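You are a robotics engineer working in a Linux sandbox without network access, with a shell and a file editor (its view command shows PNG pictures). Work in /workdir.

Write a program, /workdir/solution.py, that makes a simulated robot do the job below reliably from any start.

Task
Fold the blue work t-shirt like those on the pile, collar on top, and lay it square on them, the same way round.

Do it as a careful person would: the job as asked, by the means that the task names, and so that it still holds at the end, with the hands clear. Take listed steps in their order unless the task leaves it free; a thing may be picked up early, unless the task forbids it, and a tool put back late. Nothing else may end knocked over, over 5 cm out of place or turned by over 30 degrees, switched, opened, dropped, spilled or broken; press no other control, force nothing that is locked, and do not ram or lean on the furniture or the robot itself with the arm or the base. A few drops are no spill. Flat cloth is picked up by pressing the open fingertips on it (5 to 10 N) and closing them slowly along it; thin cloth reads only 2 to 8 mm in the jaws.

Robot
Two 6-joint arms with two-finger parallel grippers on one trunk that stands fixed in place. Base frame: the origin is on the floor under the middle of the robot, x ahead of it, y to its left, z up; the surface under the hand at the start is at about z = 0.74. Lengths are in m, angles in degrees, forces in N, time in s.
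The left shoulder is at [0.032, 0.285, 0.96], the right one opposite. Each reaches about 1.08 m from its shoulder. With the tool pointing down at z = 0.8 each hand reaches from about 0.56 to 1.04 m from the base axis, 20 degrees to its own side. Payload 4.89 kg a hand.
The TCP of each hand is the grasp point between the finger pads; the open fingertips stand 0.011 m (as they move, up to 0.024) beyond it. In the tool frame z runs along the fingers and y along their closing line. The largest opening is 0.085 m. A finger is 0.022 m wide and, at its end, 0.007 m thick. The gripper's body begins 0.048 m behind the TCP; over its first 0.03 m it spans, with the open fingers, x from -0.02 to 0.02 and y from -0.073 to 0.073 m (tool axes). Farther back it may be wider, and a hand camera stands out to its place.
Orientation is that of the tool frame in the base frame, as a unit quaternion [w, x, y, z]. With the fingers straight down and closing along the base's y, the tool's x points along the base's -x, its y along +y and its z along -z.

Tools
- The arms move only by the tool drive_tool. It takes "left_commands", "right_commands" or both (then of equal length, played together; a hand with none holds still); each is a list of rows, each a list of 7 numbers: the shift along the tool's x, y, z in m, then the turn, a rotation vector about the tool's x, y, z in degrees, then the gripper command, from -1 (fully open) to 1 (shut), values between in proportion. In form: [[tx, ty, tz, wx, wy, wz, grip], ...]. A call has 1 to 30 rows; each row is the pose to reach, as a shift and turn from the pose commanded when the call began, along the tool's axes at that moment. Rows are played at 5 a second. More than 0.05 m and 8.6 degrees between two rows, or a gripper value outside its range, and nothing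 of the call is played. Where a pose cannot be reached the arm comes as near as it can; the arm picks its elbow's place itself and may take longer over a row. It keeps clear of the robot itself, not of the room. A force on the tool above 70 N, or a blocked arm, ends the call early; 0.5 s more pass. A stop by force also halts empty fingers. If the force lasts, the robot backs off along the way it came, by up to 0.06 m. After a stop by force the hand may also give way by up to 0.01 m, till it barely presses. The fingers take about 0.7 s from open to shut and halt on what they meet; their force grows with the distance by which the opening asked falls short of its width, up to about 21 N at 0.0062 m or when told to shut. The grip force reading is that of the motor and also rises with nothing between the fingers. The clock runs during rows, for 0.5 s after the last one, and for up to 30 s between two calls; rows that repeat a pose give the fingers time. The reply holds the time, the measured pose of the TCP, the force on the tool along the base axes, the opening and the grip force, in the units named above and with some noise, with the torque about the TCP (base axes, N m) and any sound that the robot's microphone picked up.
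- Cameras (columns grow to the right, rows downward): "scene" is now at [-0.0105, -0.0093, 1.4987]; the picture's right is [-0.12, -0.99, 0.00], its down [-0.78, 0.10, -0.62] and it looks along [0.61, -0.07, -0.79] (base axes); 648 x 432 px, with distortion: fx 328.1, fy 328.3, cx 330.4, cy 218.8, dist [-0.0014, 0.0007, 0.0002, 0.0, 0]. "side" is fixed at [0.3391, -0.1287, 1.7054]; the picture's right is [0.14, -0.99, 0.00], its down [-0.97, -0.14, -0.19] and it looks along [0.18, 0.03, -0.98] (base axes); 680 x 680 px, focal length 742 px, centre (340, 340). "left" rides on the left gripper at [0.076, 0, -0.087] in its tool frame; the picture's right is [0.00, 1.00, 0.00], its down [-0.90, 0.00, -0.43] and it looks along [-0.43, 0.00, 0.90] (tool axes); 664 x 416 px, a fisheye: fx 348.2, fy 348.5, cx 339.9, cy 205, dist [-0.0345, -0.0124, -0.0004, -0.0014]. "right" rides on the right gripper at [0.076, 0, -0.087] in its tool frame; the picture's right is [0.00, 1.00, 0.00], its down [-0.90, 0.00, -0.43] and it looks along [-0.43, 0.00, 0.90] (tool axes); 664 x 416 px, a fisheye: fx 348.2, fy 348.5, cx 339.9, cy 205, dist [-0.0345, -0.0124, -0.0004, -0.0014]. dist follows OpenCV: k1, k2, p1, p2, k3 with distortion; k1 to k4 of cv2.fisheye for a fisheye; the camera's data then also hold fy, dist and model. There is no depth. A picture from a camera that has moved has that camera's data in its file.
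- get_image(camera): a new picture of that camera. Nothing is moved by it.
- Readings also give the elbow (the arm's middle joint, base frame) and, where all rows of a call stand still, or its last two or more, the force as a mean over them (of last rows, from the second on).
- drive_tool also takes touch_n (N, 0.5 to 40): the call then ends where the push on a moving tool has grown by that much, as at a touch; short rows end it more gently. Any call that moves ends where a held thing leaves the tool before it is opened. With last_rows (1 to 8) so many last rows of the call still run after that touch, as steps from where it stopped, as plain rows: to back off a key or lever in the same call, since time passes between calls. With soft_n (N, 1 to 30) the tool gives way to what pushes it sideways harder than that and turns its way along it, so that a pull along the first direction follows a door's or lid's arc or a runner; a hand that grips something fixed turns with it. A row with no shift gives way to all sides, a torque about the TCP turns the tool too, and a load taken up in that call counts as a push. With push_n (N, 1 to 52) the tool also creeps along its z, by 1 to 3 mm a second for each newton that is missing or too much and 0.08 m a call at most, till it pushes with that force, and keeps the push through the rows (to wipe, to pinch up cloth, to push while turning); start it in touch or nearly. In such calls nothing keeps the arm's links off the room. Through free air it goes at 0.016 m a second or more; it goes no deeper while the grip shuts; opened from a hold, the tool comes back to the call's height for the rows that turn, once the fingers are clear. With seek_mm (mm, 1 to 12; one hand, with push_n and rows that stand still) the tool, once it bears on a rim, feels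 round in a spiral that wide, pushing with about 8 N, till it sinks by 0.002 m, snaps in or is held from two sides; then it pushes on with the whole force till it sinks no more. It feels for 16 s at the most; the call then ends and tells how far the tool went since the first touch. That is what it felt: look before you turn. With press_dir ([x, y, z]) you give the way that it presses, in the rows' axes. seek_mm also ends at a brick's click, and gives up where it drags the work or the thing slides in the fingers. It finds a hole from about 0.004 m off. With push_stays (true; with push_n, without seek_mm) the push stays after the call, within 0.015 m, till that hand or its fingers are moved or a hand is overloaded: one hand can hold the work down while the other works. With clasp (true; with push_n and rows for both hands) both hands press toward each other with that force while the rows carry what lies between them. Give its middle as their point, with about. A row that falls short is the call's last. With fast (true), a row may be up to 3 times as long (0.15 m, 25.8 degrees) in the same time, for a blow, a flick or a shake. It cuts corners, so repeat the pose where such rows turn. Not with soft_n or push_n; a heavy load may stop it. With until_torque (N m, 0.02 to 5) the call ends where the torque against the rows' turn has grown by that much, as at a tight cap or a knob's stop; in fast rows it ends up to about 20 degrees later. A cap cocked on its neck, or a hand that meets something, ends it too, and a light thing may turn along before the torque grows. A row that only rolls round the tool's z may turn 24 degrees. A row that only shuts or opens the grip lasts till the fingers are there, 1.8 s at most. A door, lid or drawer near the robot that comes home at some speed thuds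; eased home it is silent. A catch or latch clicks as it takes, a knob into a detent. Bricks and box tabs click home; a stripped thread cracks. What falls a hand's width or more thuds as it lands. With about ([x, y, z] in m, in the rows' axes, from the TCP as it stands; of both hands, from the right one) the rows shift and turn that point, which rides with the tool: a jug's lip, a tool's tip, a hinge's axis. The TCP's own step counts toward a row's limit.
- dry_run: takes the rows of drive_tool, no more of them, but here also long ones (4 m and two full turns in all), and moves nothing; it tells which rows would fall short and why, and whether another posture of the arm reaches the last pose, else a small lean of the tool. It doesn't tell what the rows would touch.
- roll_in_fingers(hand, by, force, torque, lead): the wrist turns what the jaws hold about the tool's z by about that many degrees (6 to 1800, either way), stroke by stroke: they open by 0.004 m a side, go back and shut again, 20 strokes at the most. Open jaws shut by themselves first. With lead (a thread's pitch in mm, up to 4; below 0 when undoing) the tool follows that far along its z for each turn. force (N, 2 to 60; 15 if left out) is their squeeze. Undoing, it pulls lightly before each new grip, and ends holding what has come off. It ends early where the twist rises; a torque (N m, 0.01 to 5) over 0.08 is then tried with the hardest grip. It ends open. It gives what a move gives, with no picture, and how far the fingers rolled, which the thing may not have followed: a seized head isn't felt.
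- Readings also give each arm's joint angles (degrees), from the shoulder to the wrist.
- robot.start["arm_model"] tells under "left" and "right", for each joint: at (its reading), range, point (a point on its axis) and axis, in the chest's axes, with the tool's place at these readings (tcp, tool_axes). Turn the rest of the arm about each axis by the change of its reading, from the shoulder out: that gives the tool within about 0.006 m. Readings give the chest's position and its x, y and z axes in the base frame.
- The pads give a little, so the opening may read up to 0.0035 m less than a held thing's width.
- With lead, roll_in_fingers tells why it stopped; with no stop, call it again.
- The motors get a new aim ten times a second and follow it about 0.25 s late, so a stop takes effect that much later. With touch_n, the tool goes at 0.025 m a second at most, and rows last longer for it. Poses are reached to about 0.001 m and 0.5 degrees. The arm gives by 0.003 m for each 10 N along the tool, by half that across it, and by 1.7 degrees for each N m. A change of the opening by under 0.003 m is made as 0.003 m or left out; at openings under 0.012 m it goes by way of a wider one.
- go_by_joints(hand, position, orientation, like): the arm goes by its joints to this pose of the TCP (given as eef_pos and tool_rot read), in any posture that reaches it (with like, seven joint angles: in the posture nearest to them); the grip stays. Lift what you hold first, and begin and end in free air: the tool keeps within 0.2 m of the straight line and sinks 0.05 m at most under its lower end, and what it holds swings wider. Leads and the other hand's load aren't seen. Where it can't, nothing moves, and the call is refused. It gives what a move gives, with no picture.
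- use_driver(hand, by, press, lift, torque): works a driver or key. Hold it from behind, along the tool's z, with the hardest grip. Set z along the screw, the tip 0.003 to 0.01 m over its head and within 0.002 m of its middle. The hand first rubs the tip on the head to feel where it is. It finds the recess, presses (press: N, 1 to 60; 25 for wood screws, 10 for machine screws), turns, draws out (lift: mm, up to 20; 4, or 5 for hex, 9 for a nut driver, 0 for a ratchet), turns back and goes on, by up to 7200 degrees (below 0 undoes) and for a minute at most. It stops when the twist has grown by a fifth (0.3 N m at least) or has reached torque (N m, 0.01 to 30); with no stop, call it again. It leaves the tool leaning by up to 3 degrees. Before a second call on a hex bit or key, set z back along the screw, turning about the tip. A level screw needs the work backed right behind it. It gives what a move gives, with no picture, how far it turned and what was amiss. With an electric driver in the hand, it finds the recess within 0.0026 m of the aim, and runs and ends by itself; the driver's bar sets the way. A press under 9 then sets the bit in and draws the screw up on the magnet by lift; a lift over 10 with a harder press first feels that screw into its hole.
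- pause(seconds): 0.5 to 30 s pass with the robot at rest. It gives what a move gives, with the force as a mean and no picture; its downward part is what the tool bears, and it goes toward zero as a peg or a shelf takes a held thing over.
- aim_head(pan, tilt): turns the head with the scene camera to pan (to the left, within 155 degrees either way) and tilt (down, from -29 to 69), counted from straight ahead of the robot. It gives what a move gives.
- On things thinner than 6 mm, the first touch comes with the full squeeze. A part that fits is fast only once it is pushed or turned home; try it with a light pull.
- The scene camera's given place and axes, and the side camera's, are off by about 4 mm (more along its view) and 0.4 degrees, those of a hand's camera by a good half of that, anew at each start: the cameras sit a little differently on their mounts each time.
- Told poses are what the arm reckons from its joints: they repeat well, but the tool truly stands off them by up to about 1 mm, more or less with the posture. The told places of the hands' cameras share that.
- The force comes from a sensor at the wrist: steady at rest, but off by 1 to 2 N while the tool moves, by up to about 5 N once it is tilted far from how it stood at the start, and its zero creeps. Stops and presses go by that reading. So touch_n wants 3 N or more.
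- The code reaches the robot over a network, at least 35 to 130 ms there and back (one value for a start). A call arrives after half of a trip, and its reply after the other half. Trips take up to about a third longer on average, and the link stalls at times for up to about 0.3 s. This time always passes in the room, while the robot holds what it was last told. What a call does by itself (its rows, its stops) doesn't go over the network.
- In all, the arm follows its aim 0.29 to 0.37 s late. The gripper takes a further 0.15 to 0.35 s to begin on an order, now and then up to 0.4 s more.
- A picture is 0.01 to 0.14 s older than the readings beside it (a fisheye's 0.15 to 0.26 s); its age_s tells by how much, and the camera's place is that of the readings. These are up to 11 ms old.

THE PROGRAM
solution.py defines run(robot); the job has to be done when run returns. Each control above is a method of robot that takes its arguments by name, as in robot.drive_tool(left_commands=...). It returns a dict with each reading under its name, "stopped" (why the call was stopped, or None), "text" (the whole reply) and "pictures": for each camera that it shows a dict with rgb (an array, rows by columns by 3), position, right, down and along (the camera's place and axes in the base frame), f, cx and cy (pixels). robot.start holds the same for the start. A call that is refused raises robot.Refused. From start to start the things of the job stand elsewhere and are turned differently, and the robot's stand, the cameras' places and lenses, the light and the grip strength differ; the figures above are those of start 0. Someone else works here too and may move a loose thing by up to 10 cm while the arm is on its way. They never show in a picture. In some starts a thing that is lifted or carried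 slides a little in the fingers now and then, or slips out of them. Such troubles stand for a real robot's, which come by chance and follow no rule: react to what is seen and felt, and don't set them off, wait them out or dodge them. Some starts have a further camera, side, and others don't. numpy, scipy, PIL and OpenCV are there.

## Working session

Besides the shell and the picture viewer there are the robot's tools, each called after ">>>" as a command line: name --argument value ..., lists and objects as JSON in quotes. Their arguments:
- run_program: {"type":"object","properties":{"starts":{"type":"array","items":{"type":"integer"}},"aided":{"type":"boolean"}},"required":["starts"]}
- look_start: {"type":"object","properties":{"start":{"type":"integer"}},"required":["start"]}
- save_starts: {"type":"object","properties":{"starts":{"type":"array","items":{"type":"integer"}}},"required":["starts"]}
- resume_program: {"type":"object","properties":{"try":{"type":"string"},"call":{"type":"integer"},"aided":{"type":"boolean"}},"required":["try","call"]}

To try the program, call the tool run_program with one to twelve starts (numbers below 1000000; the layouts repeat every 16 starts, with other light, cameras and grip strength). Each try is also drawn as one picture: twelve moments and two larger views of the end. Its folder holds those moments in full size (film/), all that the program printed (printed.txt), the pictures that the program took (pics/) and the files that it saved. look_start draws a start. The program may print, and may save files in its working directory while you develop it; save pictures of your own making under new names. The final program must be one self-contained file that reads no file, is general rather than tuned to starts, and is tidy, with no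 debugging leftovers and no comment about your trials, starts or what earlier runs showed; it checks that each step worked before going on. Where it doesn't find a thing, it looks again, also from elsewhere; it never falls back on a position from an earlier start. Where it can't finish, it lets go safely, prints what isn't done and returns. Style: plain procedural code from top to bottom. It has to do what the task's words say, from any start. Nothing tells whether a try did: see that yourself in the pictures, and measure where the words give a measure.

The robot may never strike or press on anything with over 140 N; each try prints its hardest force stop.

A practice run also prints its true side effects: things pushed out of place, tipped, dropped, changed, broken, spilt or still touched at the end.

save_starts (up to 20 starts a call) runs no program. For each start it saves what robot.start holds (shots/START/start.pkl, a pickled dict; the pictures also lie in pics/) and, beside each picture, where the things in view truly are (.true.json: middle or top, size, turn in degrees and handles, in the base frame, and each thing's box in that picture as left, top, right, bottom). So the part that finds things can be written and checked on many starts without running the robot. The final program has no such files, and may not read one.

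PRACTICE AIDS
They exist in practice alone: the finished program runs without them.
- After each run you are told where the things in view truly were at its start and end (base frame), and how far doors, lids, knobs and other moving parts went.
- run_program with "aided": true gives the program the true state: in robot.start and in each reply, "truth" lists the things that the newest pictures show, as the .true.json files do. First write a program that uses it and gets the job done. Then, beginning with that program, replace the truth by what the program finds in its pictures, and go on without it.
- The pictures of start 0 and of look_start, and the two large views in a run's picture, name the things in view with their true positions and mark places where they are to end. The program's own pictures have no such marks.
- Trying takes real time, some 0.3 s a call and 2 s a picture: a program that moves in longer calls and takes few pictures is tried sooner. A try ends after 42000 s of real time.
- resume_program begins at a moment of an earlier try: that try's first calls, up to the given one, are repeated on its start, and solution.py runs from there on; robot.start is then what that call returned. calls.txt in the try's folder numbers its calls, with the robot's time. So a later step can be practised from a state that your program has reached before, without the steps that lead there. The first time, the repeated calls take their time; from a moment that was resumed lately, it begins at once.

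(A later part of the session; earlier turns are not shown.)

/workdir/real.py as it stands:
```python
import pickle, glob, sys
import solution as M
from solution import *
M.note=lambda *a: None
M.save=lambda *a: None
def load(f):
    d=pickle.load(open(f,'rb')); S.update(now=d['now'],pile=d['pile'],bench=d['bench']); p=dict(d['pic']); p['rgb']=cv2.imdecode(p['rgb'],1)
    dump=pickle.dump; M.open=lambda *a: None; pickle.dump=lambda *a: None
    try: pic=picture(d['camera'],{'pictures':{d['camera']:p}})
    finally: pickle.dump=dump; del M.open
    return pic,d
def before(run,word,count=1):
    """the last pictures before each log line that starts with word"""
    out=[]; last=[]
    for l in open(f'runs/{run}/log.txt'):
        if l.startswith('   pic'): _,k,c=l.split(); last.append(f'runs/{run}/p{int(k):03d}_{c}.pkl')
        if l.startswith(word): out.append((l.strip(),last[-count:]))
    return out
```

```bash
cd /workdir && sed -n 860,1250p main.py
```

```text
        ends = carrying(places, turns, way, floor=floor, last={h: pose(h) for h in HANDS})
        if ends:
            break
    else:
        raise Trouble("there is no room to let go")
    note("sweep", length, *[f"{h} {turns[h][:, 2].round(2)} {ends[h][1][:, 2].round(2)}" for h in HANDS])  #dbg

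    def finger(h, R, opened, on, up):
        place = tips[h] + at(way * (opened / 2 + on), up + opened / 2 * abs(R[2, 1]))
        return place - R[:, 2] * fingertip(opened), R, opened

    move({h: [finger(h, turns[h], s * width, 0, 0) for s in (0.5, 1, 1)]
          + [finger(h, ends[h][1], width, length, up) for up in (-sink, 0.012, 0.05)] for h in HANDS}, step=0.015)


def look_along(fit, places):
    """Let go, and take the hands' pictures from above these places of the shirt, looking toward its collar."""
    let_go(places)
    travel({h: (*spot(h, at(placed(place, fit), TABLE + 0.27), fit[2] + 180), 0.085) for h, place in places.items()})
    return {h: picture(h) for h in places}


# ---------------------------------------------------------------- opening the shirt up

def hanging(hands):
    """How far the shirt hangs below the hands; None where they have lost it."""
    top = np.mean([pose(h)[0] for h in hands], 0)
    pic = head_picture(top - UP * 0.3)
    ys = [pose(h)[0][1] for h in hands]
    y, depth = np.meshgrid(np.arange(min(ys) - 0.13, max(ys) + 0.13, 0.004), np.arange(0, top[2] - TABLE + 0.05, 0.004))
    sheet = np.stack([np.full_like(y, top[0]), y, top[2] - depth], -1)
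    sight = sheet - pic["position"]
    behind = pic["position"] + sight * (TABLE - pic["position"][2]) / np.minimum(sight[..., 2:], -0.01)
    found = blobs(lookup(pic, sheet)[0] & ~on_pile(behind[..., :2]), 300)
    if not found or not all(holds(h) for h in hands):
        return None
    note("hanging", float(depth[found[0]].max()), 0, max(ys) - min(ys))  #dbg
    return float(depth[found[0]].max())


def see_heap():
    """The shirt's patch and the cells in sight, from a hand above it where one has a good view."""
    shirt, seen = see_shirt()
    above = at(S["shirt"] - [0.08, 0], TABLE + 0.3)
    for hand in ("right", "left"):
        R = leaned(hand, above, down(), 20)
        if R is not None:
            move({hand: [(above, R, 0.085)], OTHER[hand]: [park(OTHER[hand])]}, step=0.08, rest=1)
            close, in_sight, _ = shirt_in(picture(hand))
            if close is not None and (close & shirt).sum() > 0.6 * shirt.sum():
                return close, in_sight
            break
    return shirt, seen


def first_grip():
    """Take a pointed lobe of the heap that has not been tried; returns whether that worked."""
    shirt, seen = see_heap()
    edge = outline(shirt)
    bend, blind, middle = bends(edge), grown(~seen, 4), box_of(edge)[0]
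    tips = np.flatnonzero(bend >= ndimage.maximum_filter1d(bend, 11, mode="wrap"))
    for k in sorted(tips, key=lambda k: abs(wrap(bearing(edge[k] - middle) + 130)) + max(0, 60 - bend[k])):
        if blind[cell_of(edge[k])] or any(norm(edge[k] - p) < 0.03 for p in S["lobes"]):
            continue
        inward = leftward(unit(edge[(k + 6) % len(edge)] - edge[k - 6]))
        for hand in ("right", "left"):
            if grasps(hand, edge[k], bearing(inward), 90):
                if norm(pose(OTHER[hand])[0] - park(OTHER[hand])[0]) > 0.05:
                    withdraw([OTHER[hand]])
                S["lobes"].append(edge[k])
                return take_hold({hand: (edge[k], inward, 0.02 if bend[k] > 40 else 0)})
    S["lobes"] = []
    return False


def second_grip(hand):
    """Let the shirt hang from one hand, trail its lowest tip on the bench and take that with the other.

    Returns a length that the cloth between the hands has at least, or None."""
    free, side = OTHER[hand], OUT[hand]
    x, y = max(S["bench"]["front"] + 0.14, 0.55), min(work_y(0.6), 0.22) + 0.08 * (hand == "right")
    p = pose(hand)[0]
    let_go([free])
    move({hand: [spot(hand, at(p, max(p[2], 1.0)))] + [spot(hand, [x, y + 0.1 * side, z]) for z in (1.3, 1.56)],
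          free: [spot(free, at(pose(free)[0], 1.05)), park(free), park(free)]}, step=0.08, rest=2)
    depth = hanging([hand])
    if depth is None:
        return None
    S["shirt"], way = np.array([x, y]), [spot(hand, [x, y - 0.03 * side, TABLE + depth + 0.04])]
    inward = np.array([0, side])
    for aside, lower in ((0.3, 0.22), (0.36, 0.36)):
        move({hand: way + [spot(hand, [x, y + aside * side, TABLE + max(depth - lower, 0.15)])]}, step=0.06)
        way = []
        cloth = lookup(head_picture([x, y, TABLE]), level(GRID, TABLE + 0.004))[0]
        found = blobs(cloth & on_bench(GRID) & (np.abs(GRID[..., 0] - x) < 0.2), 0.002 / CELL ** 2)
        if found and take_hold({free: (farthest(GRID[np.any(found, 0)], -inward), inward, ANY_TIP)}):
            S["newer"] = free
            return min(depth - 0.08, norm(pose("left")[0] - pose("right")[0]) + 0.15)
        withdraw([free])
    return None


def lift_and_stretch(span, yaws, drop, known):
    """Raise both hands before the head, the right one lower by drop, and draw the cloth between them taut.

    Where its length is known, the force tells what little is missing; else the hands feel their way apart."""
    x, y = max(S["bench"]["front"] + 0.14, 0.5), min(work_y(span), 0.3)
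    height = max(1.1, *(pose(h)[0][2] for h in HANDS))
    ways, widest = {}, {}
    for h in HANDS:
        p, R = pose(h)
        goal = np.array([x, y + OUT[h] * span / 2, 1.4 + OUT[h] * drop / 2])
        end = spot(h, [x, y + OUT[h] * 0.42, goal[2]], yaws[h])
        lean = max((end[1], spot(h, goal, yaws[h])[1]), key=lambda turn: turn[2, 2])
        middle = spot(h, at(p + (goal - p) * [0.5, 0.7, 0], height), yaws[h] + wrap(yaw_of(R) - yaws[h]) / 2)
        ways[h], widest[h] = [middle, (goal, lean)], [(end[0], lean)]
    move(ways, step=0.07, rest=3 if known else 1)
    if both_hold() and not known:
        move(widest, step=0.02, touch_n=4.0)
    wider = 0.0
    while both_hold() and known and wider < 0.05 and tension() < 2.0:
        wider += min((2.8 - tension()) / 80, 0.026 - wider / 3)
        move({h: [(way[1][0] + [0, OUT[h] * wider / 2, 0], way[1][1])] for h, way in ways.items()}, step=0.01, rest=1)
    return both_hold()


def lay_start():
    """How far ahead a hanging shirt begins its way onto the bench."""
    return max(S["bench"]["front"] - 0.08, 0.27)


def farthest_reach(y, height, yaws):
    """How far ahead both hands can hold the cloth at these places along the bench."""
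    x = S["bench"]["back"] - 0.08
    while x > 0.6 and any(leaned(h, [x, y[h], TABLE + height], down(yaws[h]), 60) is None for h in HANDS):
        x -= 0.01
    return x


def lay_end(depth):
    """Lower the lower part of the hanging shirt on the bench and trail it some way, so that its end lies open."""
    span = pose("left")[0][1] - pose("right")[0][1] - 0.015
    middle = work_y(max(span + 0.06, 0.66))
    y = {h: middle + OUT[h] * span / 2 for h in HANDS}
    end = max(S["bench"]["front"] + 0.09, 0.42)
    far = min(farthest_reach(y, 0.25, dict.fromkeys(HANDS, 0.0)), end + depth - 0.05)
    height = float(np.clip(1.15 * depth - 0.92 * (far - end), 0.07, 0.4))
    stations = np.linspace([lay_start(), depth + 0.03], [far, height], 4)
    move({h: [spot(h, [x, y[h], TABLE + up]) for x, up in stations] for h in HANDS}, step=0.06)
    S["shirt"] = np.array([end + 0.15, middle])


def hem_corners(shirt, seen, depth):
    """The two corners of the laid shirt's near end, if that is straight and wide enough to be the hem.

    The side below the newer hold lies open; the other may be tucked under, which will do for the left one."""
    points = GRID[shirt]
    points = points[points[:, 0] < points[:, 0].min() + 0.17]
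    left, right = (farthest(points, heading(a), 0.004) for a in (135, -135))
    along, width = unit(right - left), norm(right - left)
    edge = (outline(shirt) - left) @ np.array([along, leftward(along)]).T
    edge = edge[(edge[:, 0] > 0.03) & (edge[:, 0] < width - 0.03) & (edge[:, 1] < 0.1)]
    if len(edge) < 10 or not 0.31 < width < 0.51 or depth < 0.46:
        return None
    rough = np.abs(edge[:, 1] - np.polyval(np.polyfit(*edge.T, 2), edge[:, 0])).max()
    note("hem?", width, rough, np.abs(edge[:, 1]).max(), along, S["newer"], grown(~seen, 4)[cell_of(left)])  #dbg
    if rough > 0.013 or np.abs(edge[:, 1]).max() > 0.056 or abs(along[0]) > 0.34:
        return None
    if width < 0.43 and grown(~seen, 4)[cell_of(left)]:
        return right - along * min(width + 0.09, 0.44), right
    return (left, right) if width > 0.43 or (S["newer"] == "right" and depth > 0.51) else None


def next_grip(shirt, hem):
    """Take the near end of the laid shirt: both corners where it is the hem, else its tip.

    Returns a length that the cloth between the hands has at least, or None."""
    tip = farthest(GRID[shirt], heading(180))
    choices = [{h: (tip, heading(0), ANY_TIP)} for h in (OTHER[S["newer"]], S["newer"])]
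    if hem:
        choices.insert(0, {"left": (hem[0], heading(-45), ANY_TIP), "right": (hem[1], heading(45), 0.06)})
    topview("hem" if hem else "tip", S["dbgpic"], hem or [tip])  #dbg
    targets = next((c for c in choices if grasp_goals(c, 90)), None)
    if targets is None or not take_hold(targets):
        withdraw([h for h in HANDS if not holds(h)] or [S["newer"]])
        return None
    S["newer"] = next(iter(targets))
    line = pose("left")[0] - pose("right")[0]
    return np.hypot(line[1], abs(line[0]) + abs(line[2])) - (0.0 if len(targets) == 2 else 0.07)


def hem_to_side(shirt):
    """With the shirt laid collar first from its hem, move the left hand to the shoulder below the right."""
    edge = outline(shirt)
    peak = farthest(edge, heading(-168), 0.002)
    shoulder = edge[(np.abs(norm(edge - peak, axis=1) - 0.085) + (edge[:, 1] > peak[1])).argmin()]
    topview("collar", S["dbgpic"], [peak, shoulder])  #dbg
    if shoulder[0] - peak[0] > 0.07 or not 0.07 < peak[1] - pose("right")[0][1] < 0.26:
        note("no shoulder", peak, shoulder)  #dbg
        return False
    x = max(pose("right")[0][0] - 0.13, shoulder[0] + 0.27)
    move({h: [spot(h, [x, pose(h)[0][1] - 0.01 * OUT[h], TABLE + 0.08])] for h in HANDS}, step=0.06)
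    let_go(["left"])
    move({"right": [spot("right", pose("right")[0] + [-0.02, -0.1, 0.03])],
          "left": [spot("left", pose("left")[0] + [-0.06, 0, 0.08])]}, step=0.06)
    return take_hold({"left": (shoulder, leftward(unit(shoulder - peak)), 0)}, 60)


def find_side():
    """Pass the shirt from hold to hold till the right hand has a corner of the hem and the left its shoulder."""
    span = hem = None
    while time_left() > 0:
        if span is None or not both_hold():
            if not any(holds(h) for h in HANDS) and not first_grip():
                withdraw(HANDS)
                continue
            hem, span = None, second_grip("left" if holds("left") else "right")
        depth = span and lift_and_stretch(span, dict.fromkeys(HANDS, 0.0), 0.0, known=False) and hanging(HANDS)
        span = None
        if not depth:
            continue
        width = pose("left")[0][1] - pose("right")[0][1]
        by_hem = hem and depth > 0.55 and 0.3 < width < 0.53
        lay_end(depth)
        shirt, seen = see_shirt()
        hem = hem_corners(shirt, seen, depth)
        by_hem = by_hem or (not hem and depth > 0.66 and 0.39 < width < 0.53)
        if by_hem and both_hold() and hem_to_side(shirt):
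            return
        if both_hold():
            span = next_grip(shirt, hem)
    raise Trouble("the shirt could not be opened up")


# ---------------------------------------------------------------- laying it flat

def top_edge(across):
    """How far below the shirt's top its upper edge runs, so far from the middle."""
    return float(np.interp(abs(across), *PATTERN[:6].T))


def sleeve_end(fit):
    """Where the upper edge of the near sleeve should end, or leave the bench."""
    across = min(SLEEVE_TIP[0], placed([0, SLEEVE_TIP[1]], fit)[0] - S["bench"]["front"] - 0.008)
    return placed([-across, top_edge(across)], fit)


def match_collar(shirt, seen, guess):
    """The fit, near a guess, at which the collar and the near shoulder lie on the outline, and how far they are off."""
    edge = (shirt ^ grown(shirt, 1)) & ~grown(~seen, 1)
    depth = (ndimage.distance_transform_edt(~edge) * np.where(shirt, 1, -1) - 0.5) * CELL
    line = along_line(np.concatenate([PATTERN[5:0:-1] * [-1, 1], PATTERN[:6]]), 0.008)
    line = line[(line[:, 0] > -0.2) & (line[:, 0] < 0.06)]
    points, wanted = np.concatenate([line, line + [0, 0.012]]), np.repeat([0, 0.011], len(line))
    best = np.array(guess, float)
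    for reach, step, turn in ((0.11, 0.005, 4.0), (0.006, 0.001, 0.5)):
        shifts = np.stack(np.meshgrid(*[np.arange(-reach, reach + 1e-6, step)] * 2), -1).reshape(-1, 2)
        found = []
        for angle in best[2] + turn * np.arange(-8, 9):
            cells = (placed(points, [*best[:2], angle]) + shifts[:, None] - GRID[0, 0]) / CELL
            depths = ndimage.map_coordinates(depth, cells.transpose(2, 0, 1), order=1, cval=-1)
            miss = np.minimum(np.abs(depths - wanted), 0.01).mean(1)
            found.append((miss.min(), *(best[:2] + shifts[miss.argmin()]), angle))
        error, *best = min(found)
    return np.array(best), error


def lay_side(depth, yaws, beyond):
    """Lay the shirt that hangs by a side with its collar to the left, that side folded over on top; returns its fit.

    The right hand holds the hem so far beyond the side's fold. The shirt is trailed a little toward its
    collar, which keeps the free corner of the hem from curling."""
    span = norm(fingertips("left") - fingertips("right")) - 0.002
    drop = fingertips("left")[2] - fingertips("right")[2]
    top = max(max(left_end(S["pile"]) + 0.11, LEFT_HAND_LEAST_Y) + LENGTH, S["least collar y"])
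    y, x0 = {"left": top - 0.03, "right": top - 0.03 - span}, lay_start()
    fold = max(x0 + 0.14, S["bench"]["front"] + 0.03) + SLEEVE_TIP[0] + SIDE_FOLD
    fold = min(fold, farthest_reach(y, 0.035, yaws) - beyond / 2)
    ways = {}
    for h, extra in (("left", 0.0), ("right", beyond)):
        first = [x0, y[h] - 0.14 * (fold - x0), depth + 0.03 + OUT[h] * drop / 2]
        path = [*np.linspace(first, [fold + extra - 0.012, y[h] - OUT[h] * 0.002, 0.04], 4),
                [fold, y[h] - OUT[h] * 0.006, max(0.7 * extra, 0.02)], [fold - extra, y[h] - OUT[h] * 0.011, 0.012]]
        poses = [spot(h, np.add(p, [0, 0, TABLE + 0.012]), yaws[h]) for p in path]
        ways[h] = [(p - R[:, 2] * fingertip(0.0) - 0.012 * UP, R) for p, R in poses]
    move({h: way[:4] for h, way in ways.items()}, step=0.06)
    move({h: way[4:] for h, way in ways.items()}, step=0.03)
    S["shirt"] = np.array([fold - SIDE_FOLD, top - LENGTH / 2])
    return np.array([fold - SIDE_FOLD, top, -90.0])


def inspect_side(guess):
    """Let go and look at a shirt laid with its collar to the left.

    Gives its fit, the near corner of the hem, the near sleeve's tip, points of the far fold, whether the print shows,
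    and how far it is from lying open (rough) and from lying ready to be folded (uneven), 1 being what will just do."""
    pics = look_along(guess, {"left": [-0.08, 0.19], "right": [-0.08, 0.72]})
    top, seen, tone = shirt_in(pics["left"])
    bottom = shirt_in(pics["right"])[0]
    if top is None or bottom is None:
        raise Trouble("the shirt did not come to lie open")
    fit, error = match_collar(top, seen, guess)
    corner = farthest(GRID[bottom], heading(guess[2] - 45), 0.004)
    tip = farthest(GRID[top & (GRID[..., 0] > S["bench"]["front"] + 0.008)], heading(guess[2] - 95), 0.004)
    face_up = (print_on(top, seen, tone) & (norm(GRID - placed([0, 0.19], fit), axis=-1) < 0.11)).sum() > 30
    fit[2] = bearing(corner - fit[:2]) + np.degrees(np.arctan2(HALF_BODY, LENGTH))
    inward = heading(fit[2] + 90)
    far = np.concatenate([edge_scan(pics[h], placed_row([0.05, a], [0.05, b], fit, 16), inward)
                          for h, a, b in (("left", 0.07, 0.3), ("right", 0.52, 0.65))])
    skew = abs(norm(corner - fit[:2]) - np.hypot(HALF_BODY, LENGTH))
    rough = max((error - 0.0025) / 0.0012, skew / 0.04, norm(tip - sleeve_end(fit)) / 0.075,
                abs(wrap(fit[2] - guess[2])) / 10)
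    uneven = max(rough, skew / 0.02, np.abs((far - fit[:2]) @ inward - SIDE_FOLD).max(initial=0) / NEAT)
    note("side", fit, "guess", guess, "faults", np.array([max((error - 0.0025) / 0.0012, 0), (norm(corner - fit[:2]) - np.hypot(HALF_BODY, LENGTH)) / 0.04, norm(tip - sleeve_end(fit)) / 0.075, wrap(fit[2] - guess[2]) / 10, np.abs((far - fit[:2]) @ inward - SIDE_FOLD).max(initial=0) / NEAT]), "face", face_up, error)  #dbg
    topview("rough" if rough > 1 else "front" if face_up else "flat", pics["left"], [corner, tip], [placed(np.concatenate([PATTERN[::-1] * [-1, 1], PATTERN]), fit)], other=pics["right"])  #dbg
    return {"fit": fit, "corner": corner, "tip": tip, "far": far, "face up": face_up, "rough": rough, "uneven": uneven}


def spread_out():
    """Bring the shirt to lie flat, print down, collar to the left and the far side folded in; returns how it lies.

    Lifting it by the near side and laying it again turns it over and smooths it. From where it lies flat
    with the print up, it is lifted by the line of that side's fold."""
    flap = HALF_BODY - 0.012 - SIDE_FOLD
    while True:
        find_side()
        span, beyond = LENGTH - 0.06, flap
        yaws = {"left": np.clip(wrap(yaw_of(pose("left")[1]) - 90), -150, 90), "right": -100.0}
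        for roughest in (2.3, 1.6, 1.5, 1.5, 1.5, 1.5):
            depth = lift_and_stretch(span, yaws, 0.1 - beyond, known=True) and hanging(HANDS)
            if not depth:
                break
            lie = inspect_side(lay_side(depth, yaws, beyond))
            if not lie["face up"] and not beyond and lie["uneven"] < 1:
                return lie
            if lie["rough"] > roughest:
                withdraw(HANDS)
                take_hold({"left": (lie["tip"], heading(0), ANY_TIP)})
                break
            fit = lie["fit"]
            if lie["face up"] and lie["rough"] < 1:
                beyond, across = 0.0, SIDE_FOLD - 0.005
                hem = (placed([-SIDE_FOLD - 0.004, LENGTH], fit), -heading(fit[2]), 0)
            else:
                beyond, across = flap, SIDE_FOLD + 0.008
                hem = (lie["corner"], heading(fit[2] + 135), 0.04)
            shoulder = (placed([-across, top_edge(across)], fit), heading(fit[2] - 20), 0)
            if not take_hold({"left": shoulder, "right": hem}, 45):
                break
            span = norm(fingertips("left") - fingertips("right"))
            yaws = {h: yaw_of(pose(h)[1]) for h in HANDS}


# ---------------------------------------------------------------- folding

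def long_edge(pic, fit, side):
    """The far (1) or near (-1) edge of the shirt."""
    toward = heading(fit[2])
    starts = placed_row([0.06 * side, 0.08], [0.06 * side, 0.6], fit, 40)
    return edge_line(edge_scan(pic, starts, side * leftward(toward), TABLE + 0.006), toward)


def fold_near_side(lie):
    """Draw the shirt nearer by its sleeve and hem corner and fold them over onto the back; returns the strip's fit."""
    fit, inward = lie["fit"], heading(lie["fit"][2] + 90)
    far = edge_line(lie["far"], heading(fit[2]))
    targets = {"left": (lie["tip"], inward, 0.06), "right": (lie["corner"], heading(fit[2] + 135), 0.04)}
    if not take_hold(targets, 15, width=0.03, inset=0.02, way=inward):
        raise Trouble("the near side could not be taken")
    starts, turns = in_hand()
    slack = sleeve_end(fit) - lie["tip"]
    starts["left"] += unit(slack) * max(norm(slack) - 0.012, 0)
    note("slack", slack)  #dbg
    flap = {h: (crossing(far, (starts[h], inward)) - starts[h]) @ inward - STRIP for h in HANDS}
    pull = max(placed([0, 0.3], fit)[0] - work_x(), 0.03)
    starts = {h: starts[h] - inward * pull + leftward(inward) * OUT[h] * 0.006 for h in HANDS}
    carry([({h: at(starts[h] + inward * pull * s, TABLE + 0.012) for h in HANDS}, turns, inward) for s in (0.9, 0.0)],
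          step=0.03)
    fit = np.array([*(fit[:2] - inward * pull), fit[2]])
    middle = at(placed([0, 0.3], fit), TABLE)
    far, toward = long_edge(head_picture(middle), fit, 1)
    inward = leftward(toward)
    note("far fold", far, bearing(toward), "fit", fit, "flap", *flap.values())  #dbg

    def swung(angle, short, up):
        on, high = 1 - np.cos(np.radians(angle)), 0.6 * np.sin(np.radians(angle))
        tips = {h: at(starts[h] + inward * (flap[h] * on - short[h] * angle / 180), TABLE + up + flap[h] * high)
                for h in HANDS}
        return tips, turns, inward, angle / 6

    short = {"left": 0.05, "right": 0.035}
```

```bash
cd /workdir && sed -n 1250,1609p main.py
```

```text
    short = {"left": 0.05, "right": 0.035}
    carry([swung(angle, short, 0.012 + 0.01 * angle / 180) for angle in (40, 75, 110, 145, 180)], step=0.03)
    near = long_edge(head_picture(middle), fit, -1)
    for h in HANDS:
        too_wide = (far - crossing(near, (starts[h], inward))) @ inward - STRIP
        short[h] -= np.clip(2 * too_wide, 0, 0.085)
    note("near fold", near[0], bearing(near[1]), "short", *short.values())  #dbg
    carry([swung(180, short, 0.015)], step=0.02)
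    set_free(inward, 0.03, 0.04)
    return np.array([*(far - inward * STRIP / 2 + toward * ((fit[:2] - far) @ toward)), bearing(toward)])


def inspect_strip(guess):
    """The fit and the length of the shirt with its sides folded in, and how far across its hem ends on either side."""
    pics = look_along(guess, {"left": [0, 0.16], "right": [0, 0.65]})
    topview("strip", pics["right"], other=pics["left"])  #dbg
    toward, edges = heading(guess[2]), []
    for s in (1, -1):
        parts = [edge_scan(pics[h], placed_row([0.03 * s, a], [0.03 * s, b], guess, 16), s * leftward(toward))
                 for h, a, b in (("left", 0.07, 0.3), ("right", 0.44, 0.63))]
        edges.append(np.concatenate(parts))
    far, near = (edge_line(edge, toward) for edge in edges)
    middle, axis = (far[0] + near[0]) / 2, unit(far[1] + near[1])
    tops = edge_scan(pics["left"], placed_row([-0.11, 0.1], [0.11, 0.1], guess, 45), -toward)
    if len(tops) < 10:
        raise Trouble("the collar is not in sight")
    fit = np.array([*(middle + axis * np.percentile((tops - middle) @ axis, 5)), bearing(axis)])
    hem = edge_scan(pics["right"], placed_row([-0.09, LENGTH - 0.1], [0.09, LENGTH - 0.1], fit, 20), axis)
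    length = norm(crossing(edge_line(hem, leftward(axis)), (middle, axis)) - fit[:2])
    note("strip", fit, "length", length, "width", (far[0] - near[0]) @ leftward(axis))  #dbg
    halves = np.abs((np.concatenate(edges) - fit[:2]) @ leftward(axis))
    note("halves", np.percentile(halves, [0, 10, 50, 90, 100]))  #dbg
    if np.percentile(np.abs(halves - STRIP / 2), 90) > NEAT or abs(length - LENGTH) > 0.035:
        raise Trouble("the sides do not lie folded in evenly")
    return fit, length, [np.median((edge[-4:] - fit[:2]) @ leftward(axis)) for edge in edges]


def take_end(fit, places, width, inset, least):
    """Pinch the shirt's lower end with both hands at these places of it; returns whether that worked."""
    way = -heading(fit[2])
    targets = {h: (placed(places[h], fit), way, 0) for h in HANDS}
    return any(take_hold(targets, leeway, width, inset, way, fit[2] + 90, least) for leeway in (0, 30))


def find_shoulders(guess, span):
    """The middle between the points of the shoulders' edge that lie so far apart, as the hands above them see it."""
    toward, found = heading(guess[2]), []
    for h, s in OUT.items():
        pic, outward = picture(h), s * leftward(toward)
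        save(h + "_look", pic["rgb"][..., ::-1])  #dbg
        side = edge_scan(pic, placed_row([0.09 * s, 0.06], [0.09 * s, 0.12], guess), outward, TABLE + 0.008, 0.09)
        across = np.median((side - guess[:2]) @ outward) - (STRIP - span) / 2 if len(side) else span / 2
        starts = placed_row([(across - 0.01) * s, 0.08], [(across + 0.01) * s, 0.08], guess)
        top = edge_scan(pic, starts, -toward, reach=0.13)
        if len(top) > 2:
            found.append(np.median(top, 0) - outward * span / 2)
    if not found:
        raise Trouble("the shoulders are not in sight")
    note("shoulders", *found, "guess", placed([0, top_edge(span / 2)], guess))  #dbg
    return np.mean(found, 0)


def fold_hem(fit, length, sides):
    """Draw the strip by its hem to where both hands reach its top, and lay the hem there; returns the packet's fit."""
    if not take_end(fit, {h: [side - OUT[h] * 0.024, length] for h, side in zip(HANDS, sides)}, 0.038, 0.019, 0.0032):
        raise Trouble("the hem could not be taken")
    way, radius = -heading(fit[2]), length / 2 - 0.055
    pull = max(fit[1] - max(S["least collar y"], 0.45), 0.0)
    starts, turns = in_hand()[0], {"left": down(fit[2] + 90), "right": down(fit[2] + 90, 15)}
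    span = norm(starts["left"] - starts["right"])
    starts = {h: starts[h] + unit(starts[h] - starts[OTHER[h]]) * 0.004 for h in HANDS}
    note("hem pull", pull, *[f"{h} {pose(h)[1][:, 2].round(2)} {yaw_of(pose(h)[1]):.0f}" for h in HANDS])  #dbg
    path = [(0.0, 0.03)] + [(0.08 - back, 0.2) for back in np.linspace(min(pull, 0.08), pull, int(pull / 0.1) + 1)]
    path += [(radius * on - pull, radius * up) for on, up in ((0.7, 0.88), (1.2, 0.85), (1.5, 0.58), (1.7, 0.3))]
    carry([({h: at(starts[h] + way * on, TABLE + up) for h in HANDS}, turns, way) for on, up in path], step=0.04)
    shoulders = find_shoulders(np.array([*(fit[:2] - way * pull), fit[2]]), span)
    fit = np.array([*(shoulders + way * top_edge(span / 2)), fit[2]])
    ends = {h: placed([OUT[h] * (span / 2 + 0.004), HEM_BELOW_TOP + 0.038], fit) for h in HANDS}
    carry([({h: at(ends[h] - way * back, TABLE + up) for h in HANDS}, turns, way, 20)
           for back, up in ((0.015, 0.05), (0.0, 0.022))], step=0.025)
    set_free(way, 0.03, 0.05, sink=0.004)
    watch_hands("hem")  #dbg
    return fit


# ---------------------------------------------------------------- the pile

def above_pile(fit):
    """A picture of the pile from the right hand above it."""
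    travel({"right": (*spot("right", at(placed([0, -0.17], fit), PILE_TOP + 0.36), fit[2]), 0.085)})
    return picture("right")


def measure_pile(guess):
    """The pile's fit, going by its sides and its near edge."""
    fit = np.array(guess, float)
    for _ in range(3):
        pic, axis = above_pile(fit), heading(fit[2])
        scans = [(placed_row([0.04 * s, -0.1], [0.04 * s, 0.1], fit), s * leftward(axis)) for s in (1, -1)]
        scans.append((placed_row([-0.12, -0.08], [0.12, -0.08], fit, 20), -axis))
        edges = [edge_scan(pic, starts, way, PILE_TOP - 0.01, 0.24) for starts, way in scans]
        if min(len(edge) for edge in edges) < 4:
            note("pile trouble")  #dbg
            fit[:2] -= 0.04 * axis
            continue
        left, right, near = (edge_line(edge, way) for edge, way in zip(edges, (axis, axis, leftward(axis))))
        axis = unit(left[1] + right[1] - leftward(near[1]))
        corners = crossing(left, near), crossing(right, near)
        found = np.array([*(np.mean(corners, 0) + axis * FOLDED_LENGTH / 2), bearing(axis)])
        note("pile seen", found, norm(corners[0] - corners[1]), S.get("piletruth"))  #dbg
        if norm(found[:2] - fit[:2]) < 0.05 and abs(norm(corners[0] - corners[1]) - FOLDED_WIDTH) < 0.04:
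            return found
        fit = found
    raise Trouble("the pile cannot be made out")


def slide_pile(goal, tilt):
    """Push the pile sideways to the goal with both open fingertips against its foot."""
    start = S["pile"]
    side = -np.sign((goal[:2] - start[:2]) @ leftward(heading(start[2])))

    def finger(fit, away, up):
        R = down(fit[2] - 90 * side, tilt)
        return touching(placed([side * (FOLDED_WIDTH / 2 + 0.011 + away), 0], fit), R, 0.08, up), R, 0.08

    travel({"right": finger(start, 0.035, 0.12)}, 0.2, 0)
    way = [finger(start, 0.035, 0.06), finger(start, 0.035, 0.004), finger(start, 0.005, 0.003)]
    move({"right": way + [finger(start + (goal - start) * s, 0, 0.003) for s in (0.25, 0.5, 0.75, 1)]}, step=0.025)
    move({"right": [finger(goal, 0.035, 0.005), finger(goal, 0.045, 0.16)]})
    S["pile"] = measure_pile(goal)


def return_pile(leeway):
    """Push the pile back to where it stood, if it is farther off than this."""
    for _ in range(2):
        if S["home"] is not None and abs((S["home"] - S["pile"])[:2] @ leftward(heading(S["home"][2]))) > leeway:
            withdraw(["left"])
            slide_pile(S["home"], 26)


def hanging_at(middle, height, angle, span, turns, floor=TABLE, banks=60):
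    """The station at which the hands hold the packet's fold level about a middle, its print facing along a bearing.

    The turns are those of the tools for the bearing 0."""
    tips = {h: at(middle + OUT[h] * leftward(heading(angle)) * span / 2, height) for h in HANDS}
    return tips, {h: turned(UP, angle) @ turns[h] for h in HANDS}, heading(angle), 10, floor, banks


def draping(pile, span, turns, banks=60):
    """Stations that let the hanging packet down over the far edge of the pile and trail it to the near one.

    The last is where letting go ends. All are turned a little, since the leaning left hand draws its side farther."""
    pile = pile - [0, 0, 1.5]
    path = [(0.19, 0.375), (0.19, 0.315), (0.13, 0.255), (0.0, 0.155), (-0.1, 0.07), (-0.138, 0.022), (-0.225, 0.022)]
    return [hanging_at(placed([-0.002, along], pile), PILE_TOP + up, pile[2], span, turns, PILE_TOP,
                       banks if up > 0.2 else 60) for along, up in path]


def pile_in_reach(pile):
    """The nearest place to the left at which both hands can lay the shirt on the pile without twisting it."""
    span, turns = 2 * FOLD_GRIP + 0.01, {"left": down(90, -18), "right": down(90, 8)}
    start = carrying(*hanging_at(np.array([0.6, -0.2]), TABLE + 0.42, -20, span, turns))
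    for shift in [0.0, *np.arange(0.04, 0.7, 0.03)]:
        for turn in sorted({0.0, *np.clip(np.array([5, 14, 22]) - pile[2], 0, 120 * shift)}):
            pushed_short = pile + [0.01 - 0.12 * shift * (pile[2] > 0), max(shift - 0.02, 0) - 0.01, turn]
            ways = route(start, draping(pushed_short, span, turns, 10))
            if ways and all(way[0][1][2, 2] < -0.4 and way[-1][1][2, 2] < -0.8 for way in ways.values()):
                return pile + [0, shift, turn]
    raise Trouble("the pile is out of reach")


def fetch_pile():
    """Measure the pile, and push it into the reach of both hands where it is not."""
    S["pile"] = measure_pile(S["pile"])
    if S["home"] is None:
        S["home"] = S["pile"]
    goal = pile_in_reach(S["home"])
    note("pile goal", goal)  #dbg
    if goal[1] > S["pile"][1] + 0.015:
        slide_pile(goal, 0)


def lay_on_pile(fit):
    """Lift the packet by its fold and let it down on the pile with its other face up."""
    places = {h: [OUT[h] * FOLD_GRIP, (LENGTH + HEM_BELOW_TOP) / 2 - 0.02] for h in HANDS}
    if not take_end(fit, places, 0.05, 0.012, 0.004):
        raise Trouble("the fold could not be taken")
    way, angle = -heading(fit[2]), fit[2]
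    starts, turns = in_hand()
    start, span = (starts["left"] + starts["right"]) / 2, norm(starts["left"] - starts["right"]) + 0.004
    # Fingers that lean toward each other keep the hanging sides from spreading.
    turns = {h: turned([1, 0, 0], -OUT[h] * 8) @ turned(UP, -angle) @ turns[h] for h in HANDS}
    drape = draping(S["pile"], span, turns)
    risen = [*(start + way * 0.165), 0.43, angle]
    goal = [*np.mean(list(drape[0][0].values()), 0)[:2], 0.43, S["pile"][2]]
    path = [[*start, 0.03, angle], [*(start + way * 0.0825), 0.2145, angle], *np.linspace(risen, goal, 8)[:-1]]
    note("last grip", start, span, *[turns[h][:, 2] for h in HANDS])  #dbg
    carry([hanging_at(np.array([x, y]), TABLE + up, turn, span, turns) for x, y, up, turn in path] + drape[:1],
          step=0.04, rest=6)
    note("banks", *[float(np.degrees(np.arcsin(pose(h)[1][:2, 2] @ leftward(heading(S["pile"][2] - 1.5))) - np.arcsin(turns[h][1, 2]))) for h in HANDS], *[pose(h)[1][:, 2] for h in HANDS])  #dbg
    S["may be on pile"] = True
    carry(drape[1:-1], step=0.025)
    set_free(-heading(S["pile"][2]), 0.035, 0.045, floor=PILE_TOP)
    withdraw(["left"])


# ---------------------------------------------------------------- checking the result

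def on_top(pic, across, along, z):
    """Places on the pile, across and along it from its middle, and what the picture shows there."""
    places = np.stack(np.meshgrid(across, along, indexing="ij"), -1)
    return places, *lookup(pic, level(placed(places, S["pile"]), z))


def creases(light, plain):
    """How strongly ridges of about a finger's width shade the plain part of the cloth."""
    weight = np.float32(plain)
    fine, coarse = (cv2.GaussianBlur(light * weight, (0, 0), s) / (cv2.GaussianBlur(weight, (0, 0), s) + 1e-6)
                    for s in (1.2, 4))
    return float((fine - coarse)[plain].std())


def top_view(thickness):
    """The outline, the lettering and the creases of the pile with a shirt so thick on it, in the pile's axes."""
    pic, steps = above_pile(S["pile"]), np.arange(-0.28, 0.28, 0.002)
    save("pile", pic["rgb"][..., ::-1])  #dbg
    found = blobs(on_top(pic, steps, steps, PILE_TOP + thickness / 3)[1], 5000)
    if not found:
        raise Trouble("the pile is not in sight")
    places, cloth, seen, tone = on_top(pic, steps, steps, PILE_TOP + thickness)
    patch, printed = found[0], print_on(cloth & found[0], seen, tone)
    if printed.sum() < 500:
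        raise Trouble("the print does not show on top of the pile")
    light = places[printed]
    letters = light[np.abs(light[:, 1] - np.median(light[:, 1]) + 0.005) < 0.025]
    line = np.linalg.eigh(np.cov(letters.T))[1][:, 1]
    sides = np.array([[-steps[row].min(), steps[row].max()] for row in patch.T if row.sum() > 0.7 * patch.sum(0).max()])
    chest = patch & (np.abs(places[..., 0]) < 0.11) & (places[..., 1] < 0.06)
    view = {"low": places[patch].min(0), "high": places[patch].max(0),
            "bulge": (sides.max(0) - np.median(sides, 0)).max(),
            "letters": np.array([*letters.mean(0), wrap(bearing(line), 180)]),
            "creases": creases(tone[..., 0], chest & ~grown(~cloth, 10) & ~grown(printed, 5))}
    note("top view", *view.values())  #dbg
    return view


def find_collar():
    """The place on the pile of the shirt's top, going by the seam round its collar."""
    above = at(placed([0, 0.1], S["pile"]), PILE_TOP + 0.16)
    travel({"right": (*spot("right", above, S["pile"][2]), 0.085)}, 0.16, 2)
    across, along = np.arange(-0.13, 0.13, 0.001), np.arange(-0.02, 0.2, 0.001)
    places, cloth, seen, tone = on_top(picture("right"), across, along, PILE_TOP + 0.01)
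    save("collar", S["dbgpic"]["rgb"][..., ::-1])  #dbg
    plain = ~grown(~cloth | print_on(cloth, seen, tone), 7)
    if plain.mean() < 0.3:
        raise Trouble("the pile is not in sight")
    light = tone[..., 0] + tone[..., 2] / 2
    lines = cv2.GaussianBlur(light, (0, 0), 2.5) - light
    lines = np.float32(np.clip(lines / (2 * np.median(np.abs(lines[plain]))), -1, 1) * plain)
    arcs = [cv2.ellipse(np.zeros((201, 201), np.float32), (210, 100), (110, half), 0, 115, 245, 1)
            for half in (80, 85, 90, 95, 100)]
    match = np.max([cv2.filter2D(lines, -1, arc / arc.sum(), borderType=cv2.BORDER_CONSTANT) for arc in arcs], 0)
    note("collar", places[np.unravel_index(match.argmax(), match.shape)] + [0, COLLAR_DEPTH], match.max())  #dbg
    if not match.max() > 0.45:
        raise Trouble("the collar does not lie open on top")
    return places[np.unravel_index(match.argmax(), match.shape)] + [0, COLLAR_DEPTH]


def inspect_stack(below):
    """Check the stacked shirt against the view of the one below; the more time there is to do better, the stricter."""
    top, collar = top_view(0.035), find_collar()
    beyond = np.maximum(top["high"] + [0, 0.008], -top["low"]) - [FOLDED_WIDTH / 2 - 0.003, FOLDED_LENGTH / 2]
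    shifted = np.abs(top["letters"] - below["letters"]) / [0.028, 0.028, 7]
    faults = {"the shirt juts out over the pile": beyond.max() / NEAT,
              "the shirt is too wide": (top["high"][0] - top["low"][0] - FOLDED_WIDTH + 0.006) / NEAT,
              "some cloth sticks out": top["bulge"] / 0.02,
              "the collar is out of place": np.abs(collar - [0.005, FOLDED_LENGTH / 2 + 0.002]).max() / NEAT,
              "the shirt does not lie square on the pile": shifted.max(),
              "the shirt is creased": top["creases"] / np.hypot(below["creases"], 0.026)}
    worst = max(faults, key=faults.get)
    note("verdict", np.array(list(faults.values())), worst)  #dbg
    if S["now"]["time_s"] < 400: raise Trouble("once more")  #dbg
    if faults[worst] > min(0.75 + 0.4 * S["now"]["time_s"] / TIME_LIMIT, 1):
        raise Trouble(worst)


# ---------------------------------------------------------------- the job

def find_things():
    S["shirt"] = survey()
    S["least collar y"] = left_end(pile_in_reach(S["pile"])) + FOLDED_LENGTH + 0.1


def fold_and_stack():
    """One go at the whole job, from a shirt that lies anyhow on the bench."""
    lie = spread_out()
    strip = fold_near_side(lie)
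    packet = fold_hem(*inspect_strip(strip))
    fetch_pile()
    below = top_view(0.0)
    lay_on_pile(packet)
    inspect_stack(below)


def put_down():
    """Bring a shirt that is still held, or that lies on the pile, back to the free part of the bench."""
    if S["may be on pile"] and not any(holds(h) for h in HANDS):
        withdraw(HANDS)
        for place in ([0, 0], [0.08, -0.12], [-0.08, -0.12]):
            goals = grasp_goals({"right": (placed(place, S["pile"]), heading(0))}, 90)
            if goals and not holds("right") and not hover(goals, 0.045):
                pinch(goals, 0.04, {"right": np.zeros(2)}, PILE_TOP - TABLE + 0.003)
    S["may be on pile"] = False
    hand = next((h for h in ("right", "left") if holds(h)), None)
    if hand and pose("left")[0][1] < pose("right")[0][1] + 0.12:
        withdraw(HANDS)
    elif hand:
        let_go([OTHER[hand]])
        travel({OTHER[hand]: park(OTHER[hand])})
        S["shirt"] = np.array([work_x() + 0.05, work_y(0.6)])
        path = (pose(hand)[0], 0.6), (S["shirt"], 0.7), (S["shirt"], 0.12)
        move({hand: [spot(hand, at(xy, TABLE + up)) for xy, up in path]})
        withdraw([hand])


def goes_well(step, *arguments):
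    """Do a step; says what went wrong with it, if anything did."""
    try:
        step(*arguments)
    except (Trouble, S["robot"].Refused, ValueError) as trouble:
        print("Trouble:", trouble)
        note("TROUBLE", trouble)  #dbg
        if not isinstance(trouble, Trouble): note(__import__("traceback").format_exc())  #dbg
        return False
    return True


def run(robot):
    S.clear()
    S.update({"robot": robot, "now": robot.start, "gaze": None, "bench": {}, "pile": None, "home": None,
              "may be on pile": False, "lobes": [], "newer": "left"})
    S["jaw"] = {h: opening(h) for h in HANDS}
    if not goes_well(find_things):
        print("Not done: the shirt is neither folded nor on the pile.")
        return
    done = goes_well(fold_and_stack)
    for _ in range(8):
        if done or time_left() < 350:
            break
        goes_well(put_down)
        goes_well(return_pile, 0.09)
        goes_well(withdraw, HANDS)
        done = goes_well(fold_and_stack)
    if any(holds(h) for h in HANDS):
        goes_well(put_down)
    if not goes_well(return_pile, 0.025):
        print("Not done: the pile may not be back in its place.")
    goes_well(withdraw, HANDS)
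    watch("end", at(S["pile"], TABLE))  #dbg
    print("The shirt lies folded on the pile." if done else "Not done: the shirt is not neatly folded on the pile.")
```

```bash
cd /workdir && export OMP_NUM_THREADS=1 OPENBLAS_NUM_THREADS=1; cat t46.py; cat story.py; ls runs | tail -30
```

```text
from real import *
ims=[]
for r,vals in (('035_start81',('0.588 ','0.456 ')),('035_start83',('0.568 ','0.464 '))):
    for v in vals:
        l,fs=[b for b in before(r,'hanging') if b[0].startswith('hanging '+v)][0]
        pic,d=load(fs[0]); print(r,l,d['truth']['own_corners'],d['truth']['neck'],d['now']['left_eef_pos'],d['now']['right_eef_pos'],d['now']['left_grip_width'],d['now']['right_grip_width']); ims.append(pic['rgb'][...,::-1])
cv2.imwrite('v/m0.png',np.vstack([np.hstack(ims[:2]),np.hstack(ims[2:])]))
import sys,re
run=sys.argv[1]
for r in sys.argv[2:]:
    print('==',r); t=0; out=[]; w=(1,1)
    for l in open(f'runs/{run}_start{r}/log.txt'):
        if l.startswith('t='):
            t=float(l[2:].split()[0]); n=[float(x) for x in re.findall(r'w=([-\d.e]+)',l)]
            for k in (0,1):
                if 0.0012<w[k]<0.02 and n[k]<=0.0012: out.append(f'{t:.0f} LOST-{"lr"[k]}')
                if w[k]>0.02 and n[k]<=0.0012: out.append(f'{t:.0f} MISS-{"lr"[k]}')
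            w=n
        elif l.startswith('hanging'): out.append(f'{t:.0f} hang '+'/'.join(l.split()[1::2]))
        elif l.startswith('hem?'): out.append('hem? '+' '.join(l.split()[1:4]))
        elif l.startswith('side'): out.append(f'{t:.0f} SIDE'+l[l.index('faults')+6:].rsplit(' ',1)[0])
        elif l.startswith(('TROUBLE','no shoulder','no grasp')): out.append(f'{t:.0f} '+l.strip()[:60])
        elif l.startswith('   >>') and 'as much as was asked' not in l: out.append(f'{t:.0f} '+l.strip()[:90])
    print(' | '.join(out))
032_start57
032_start59
032_start60
032_start61
032_start62
033_start5
034_start64
034_start65
034_start66
034_start67
034_start68
034_start70
034_start71
034_start73
034_start74
034_start75
034_start76
034_start79
035_start81
035_start83
035_start84
035_start85
035_start86
035_start87
035_start88
035_start89
035_start91
035_start92
035_start93
035_start94
```

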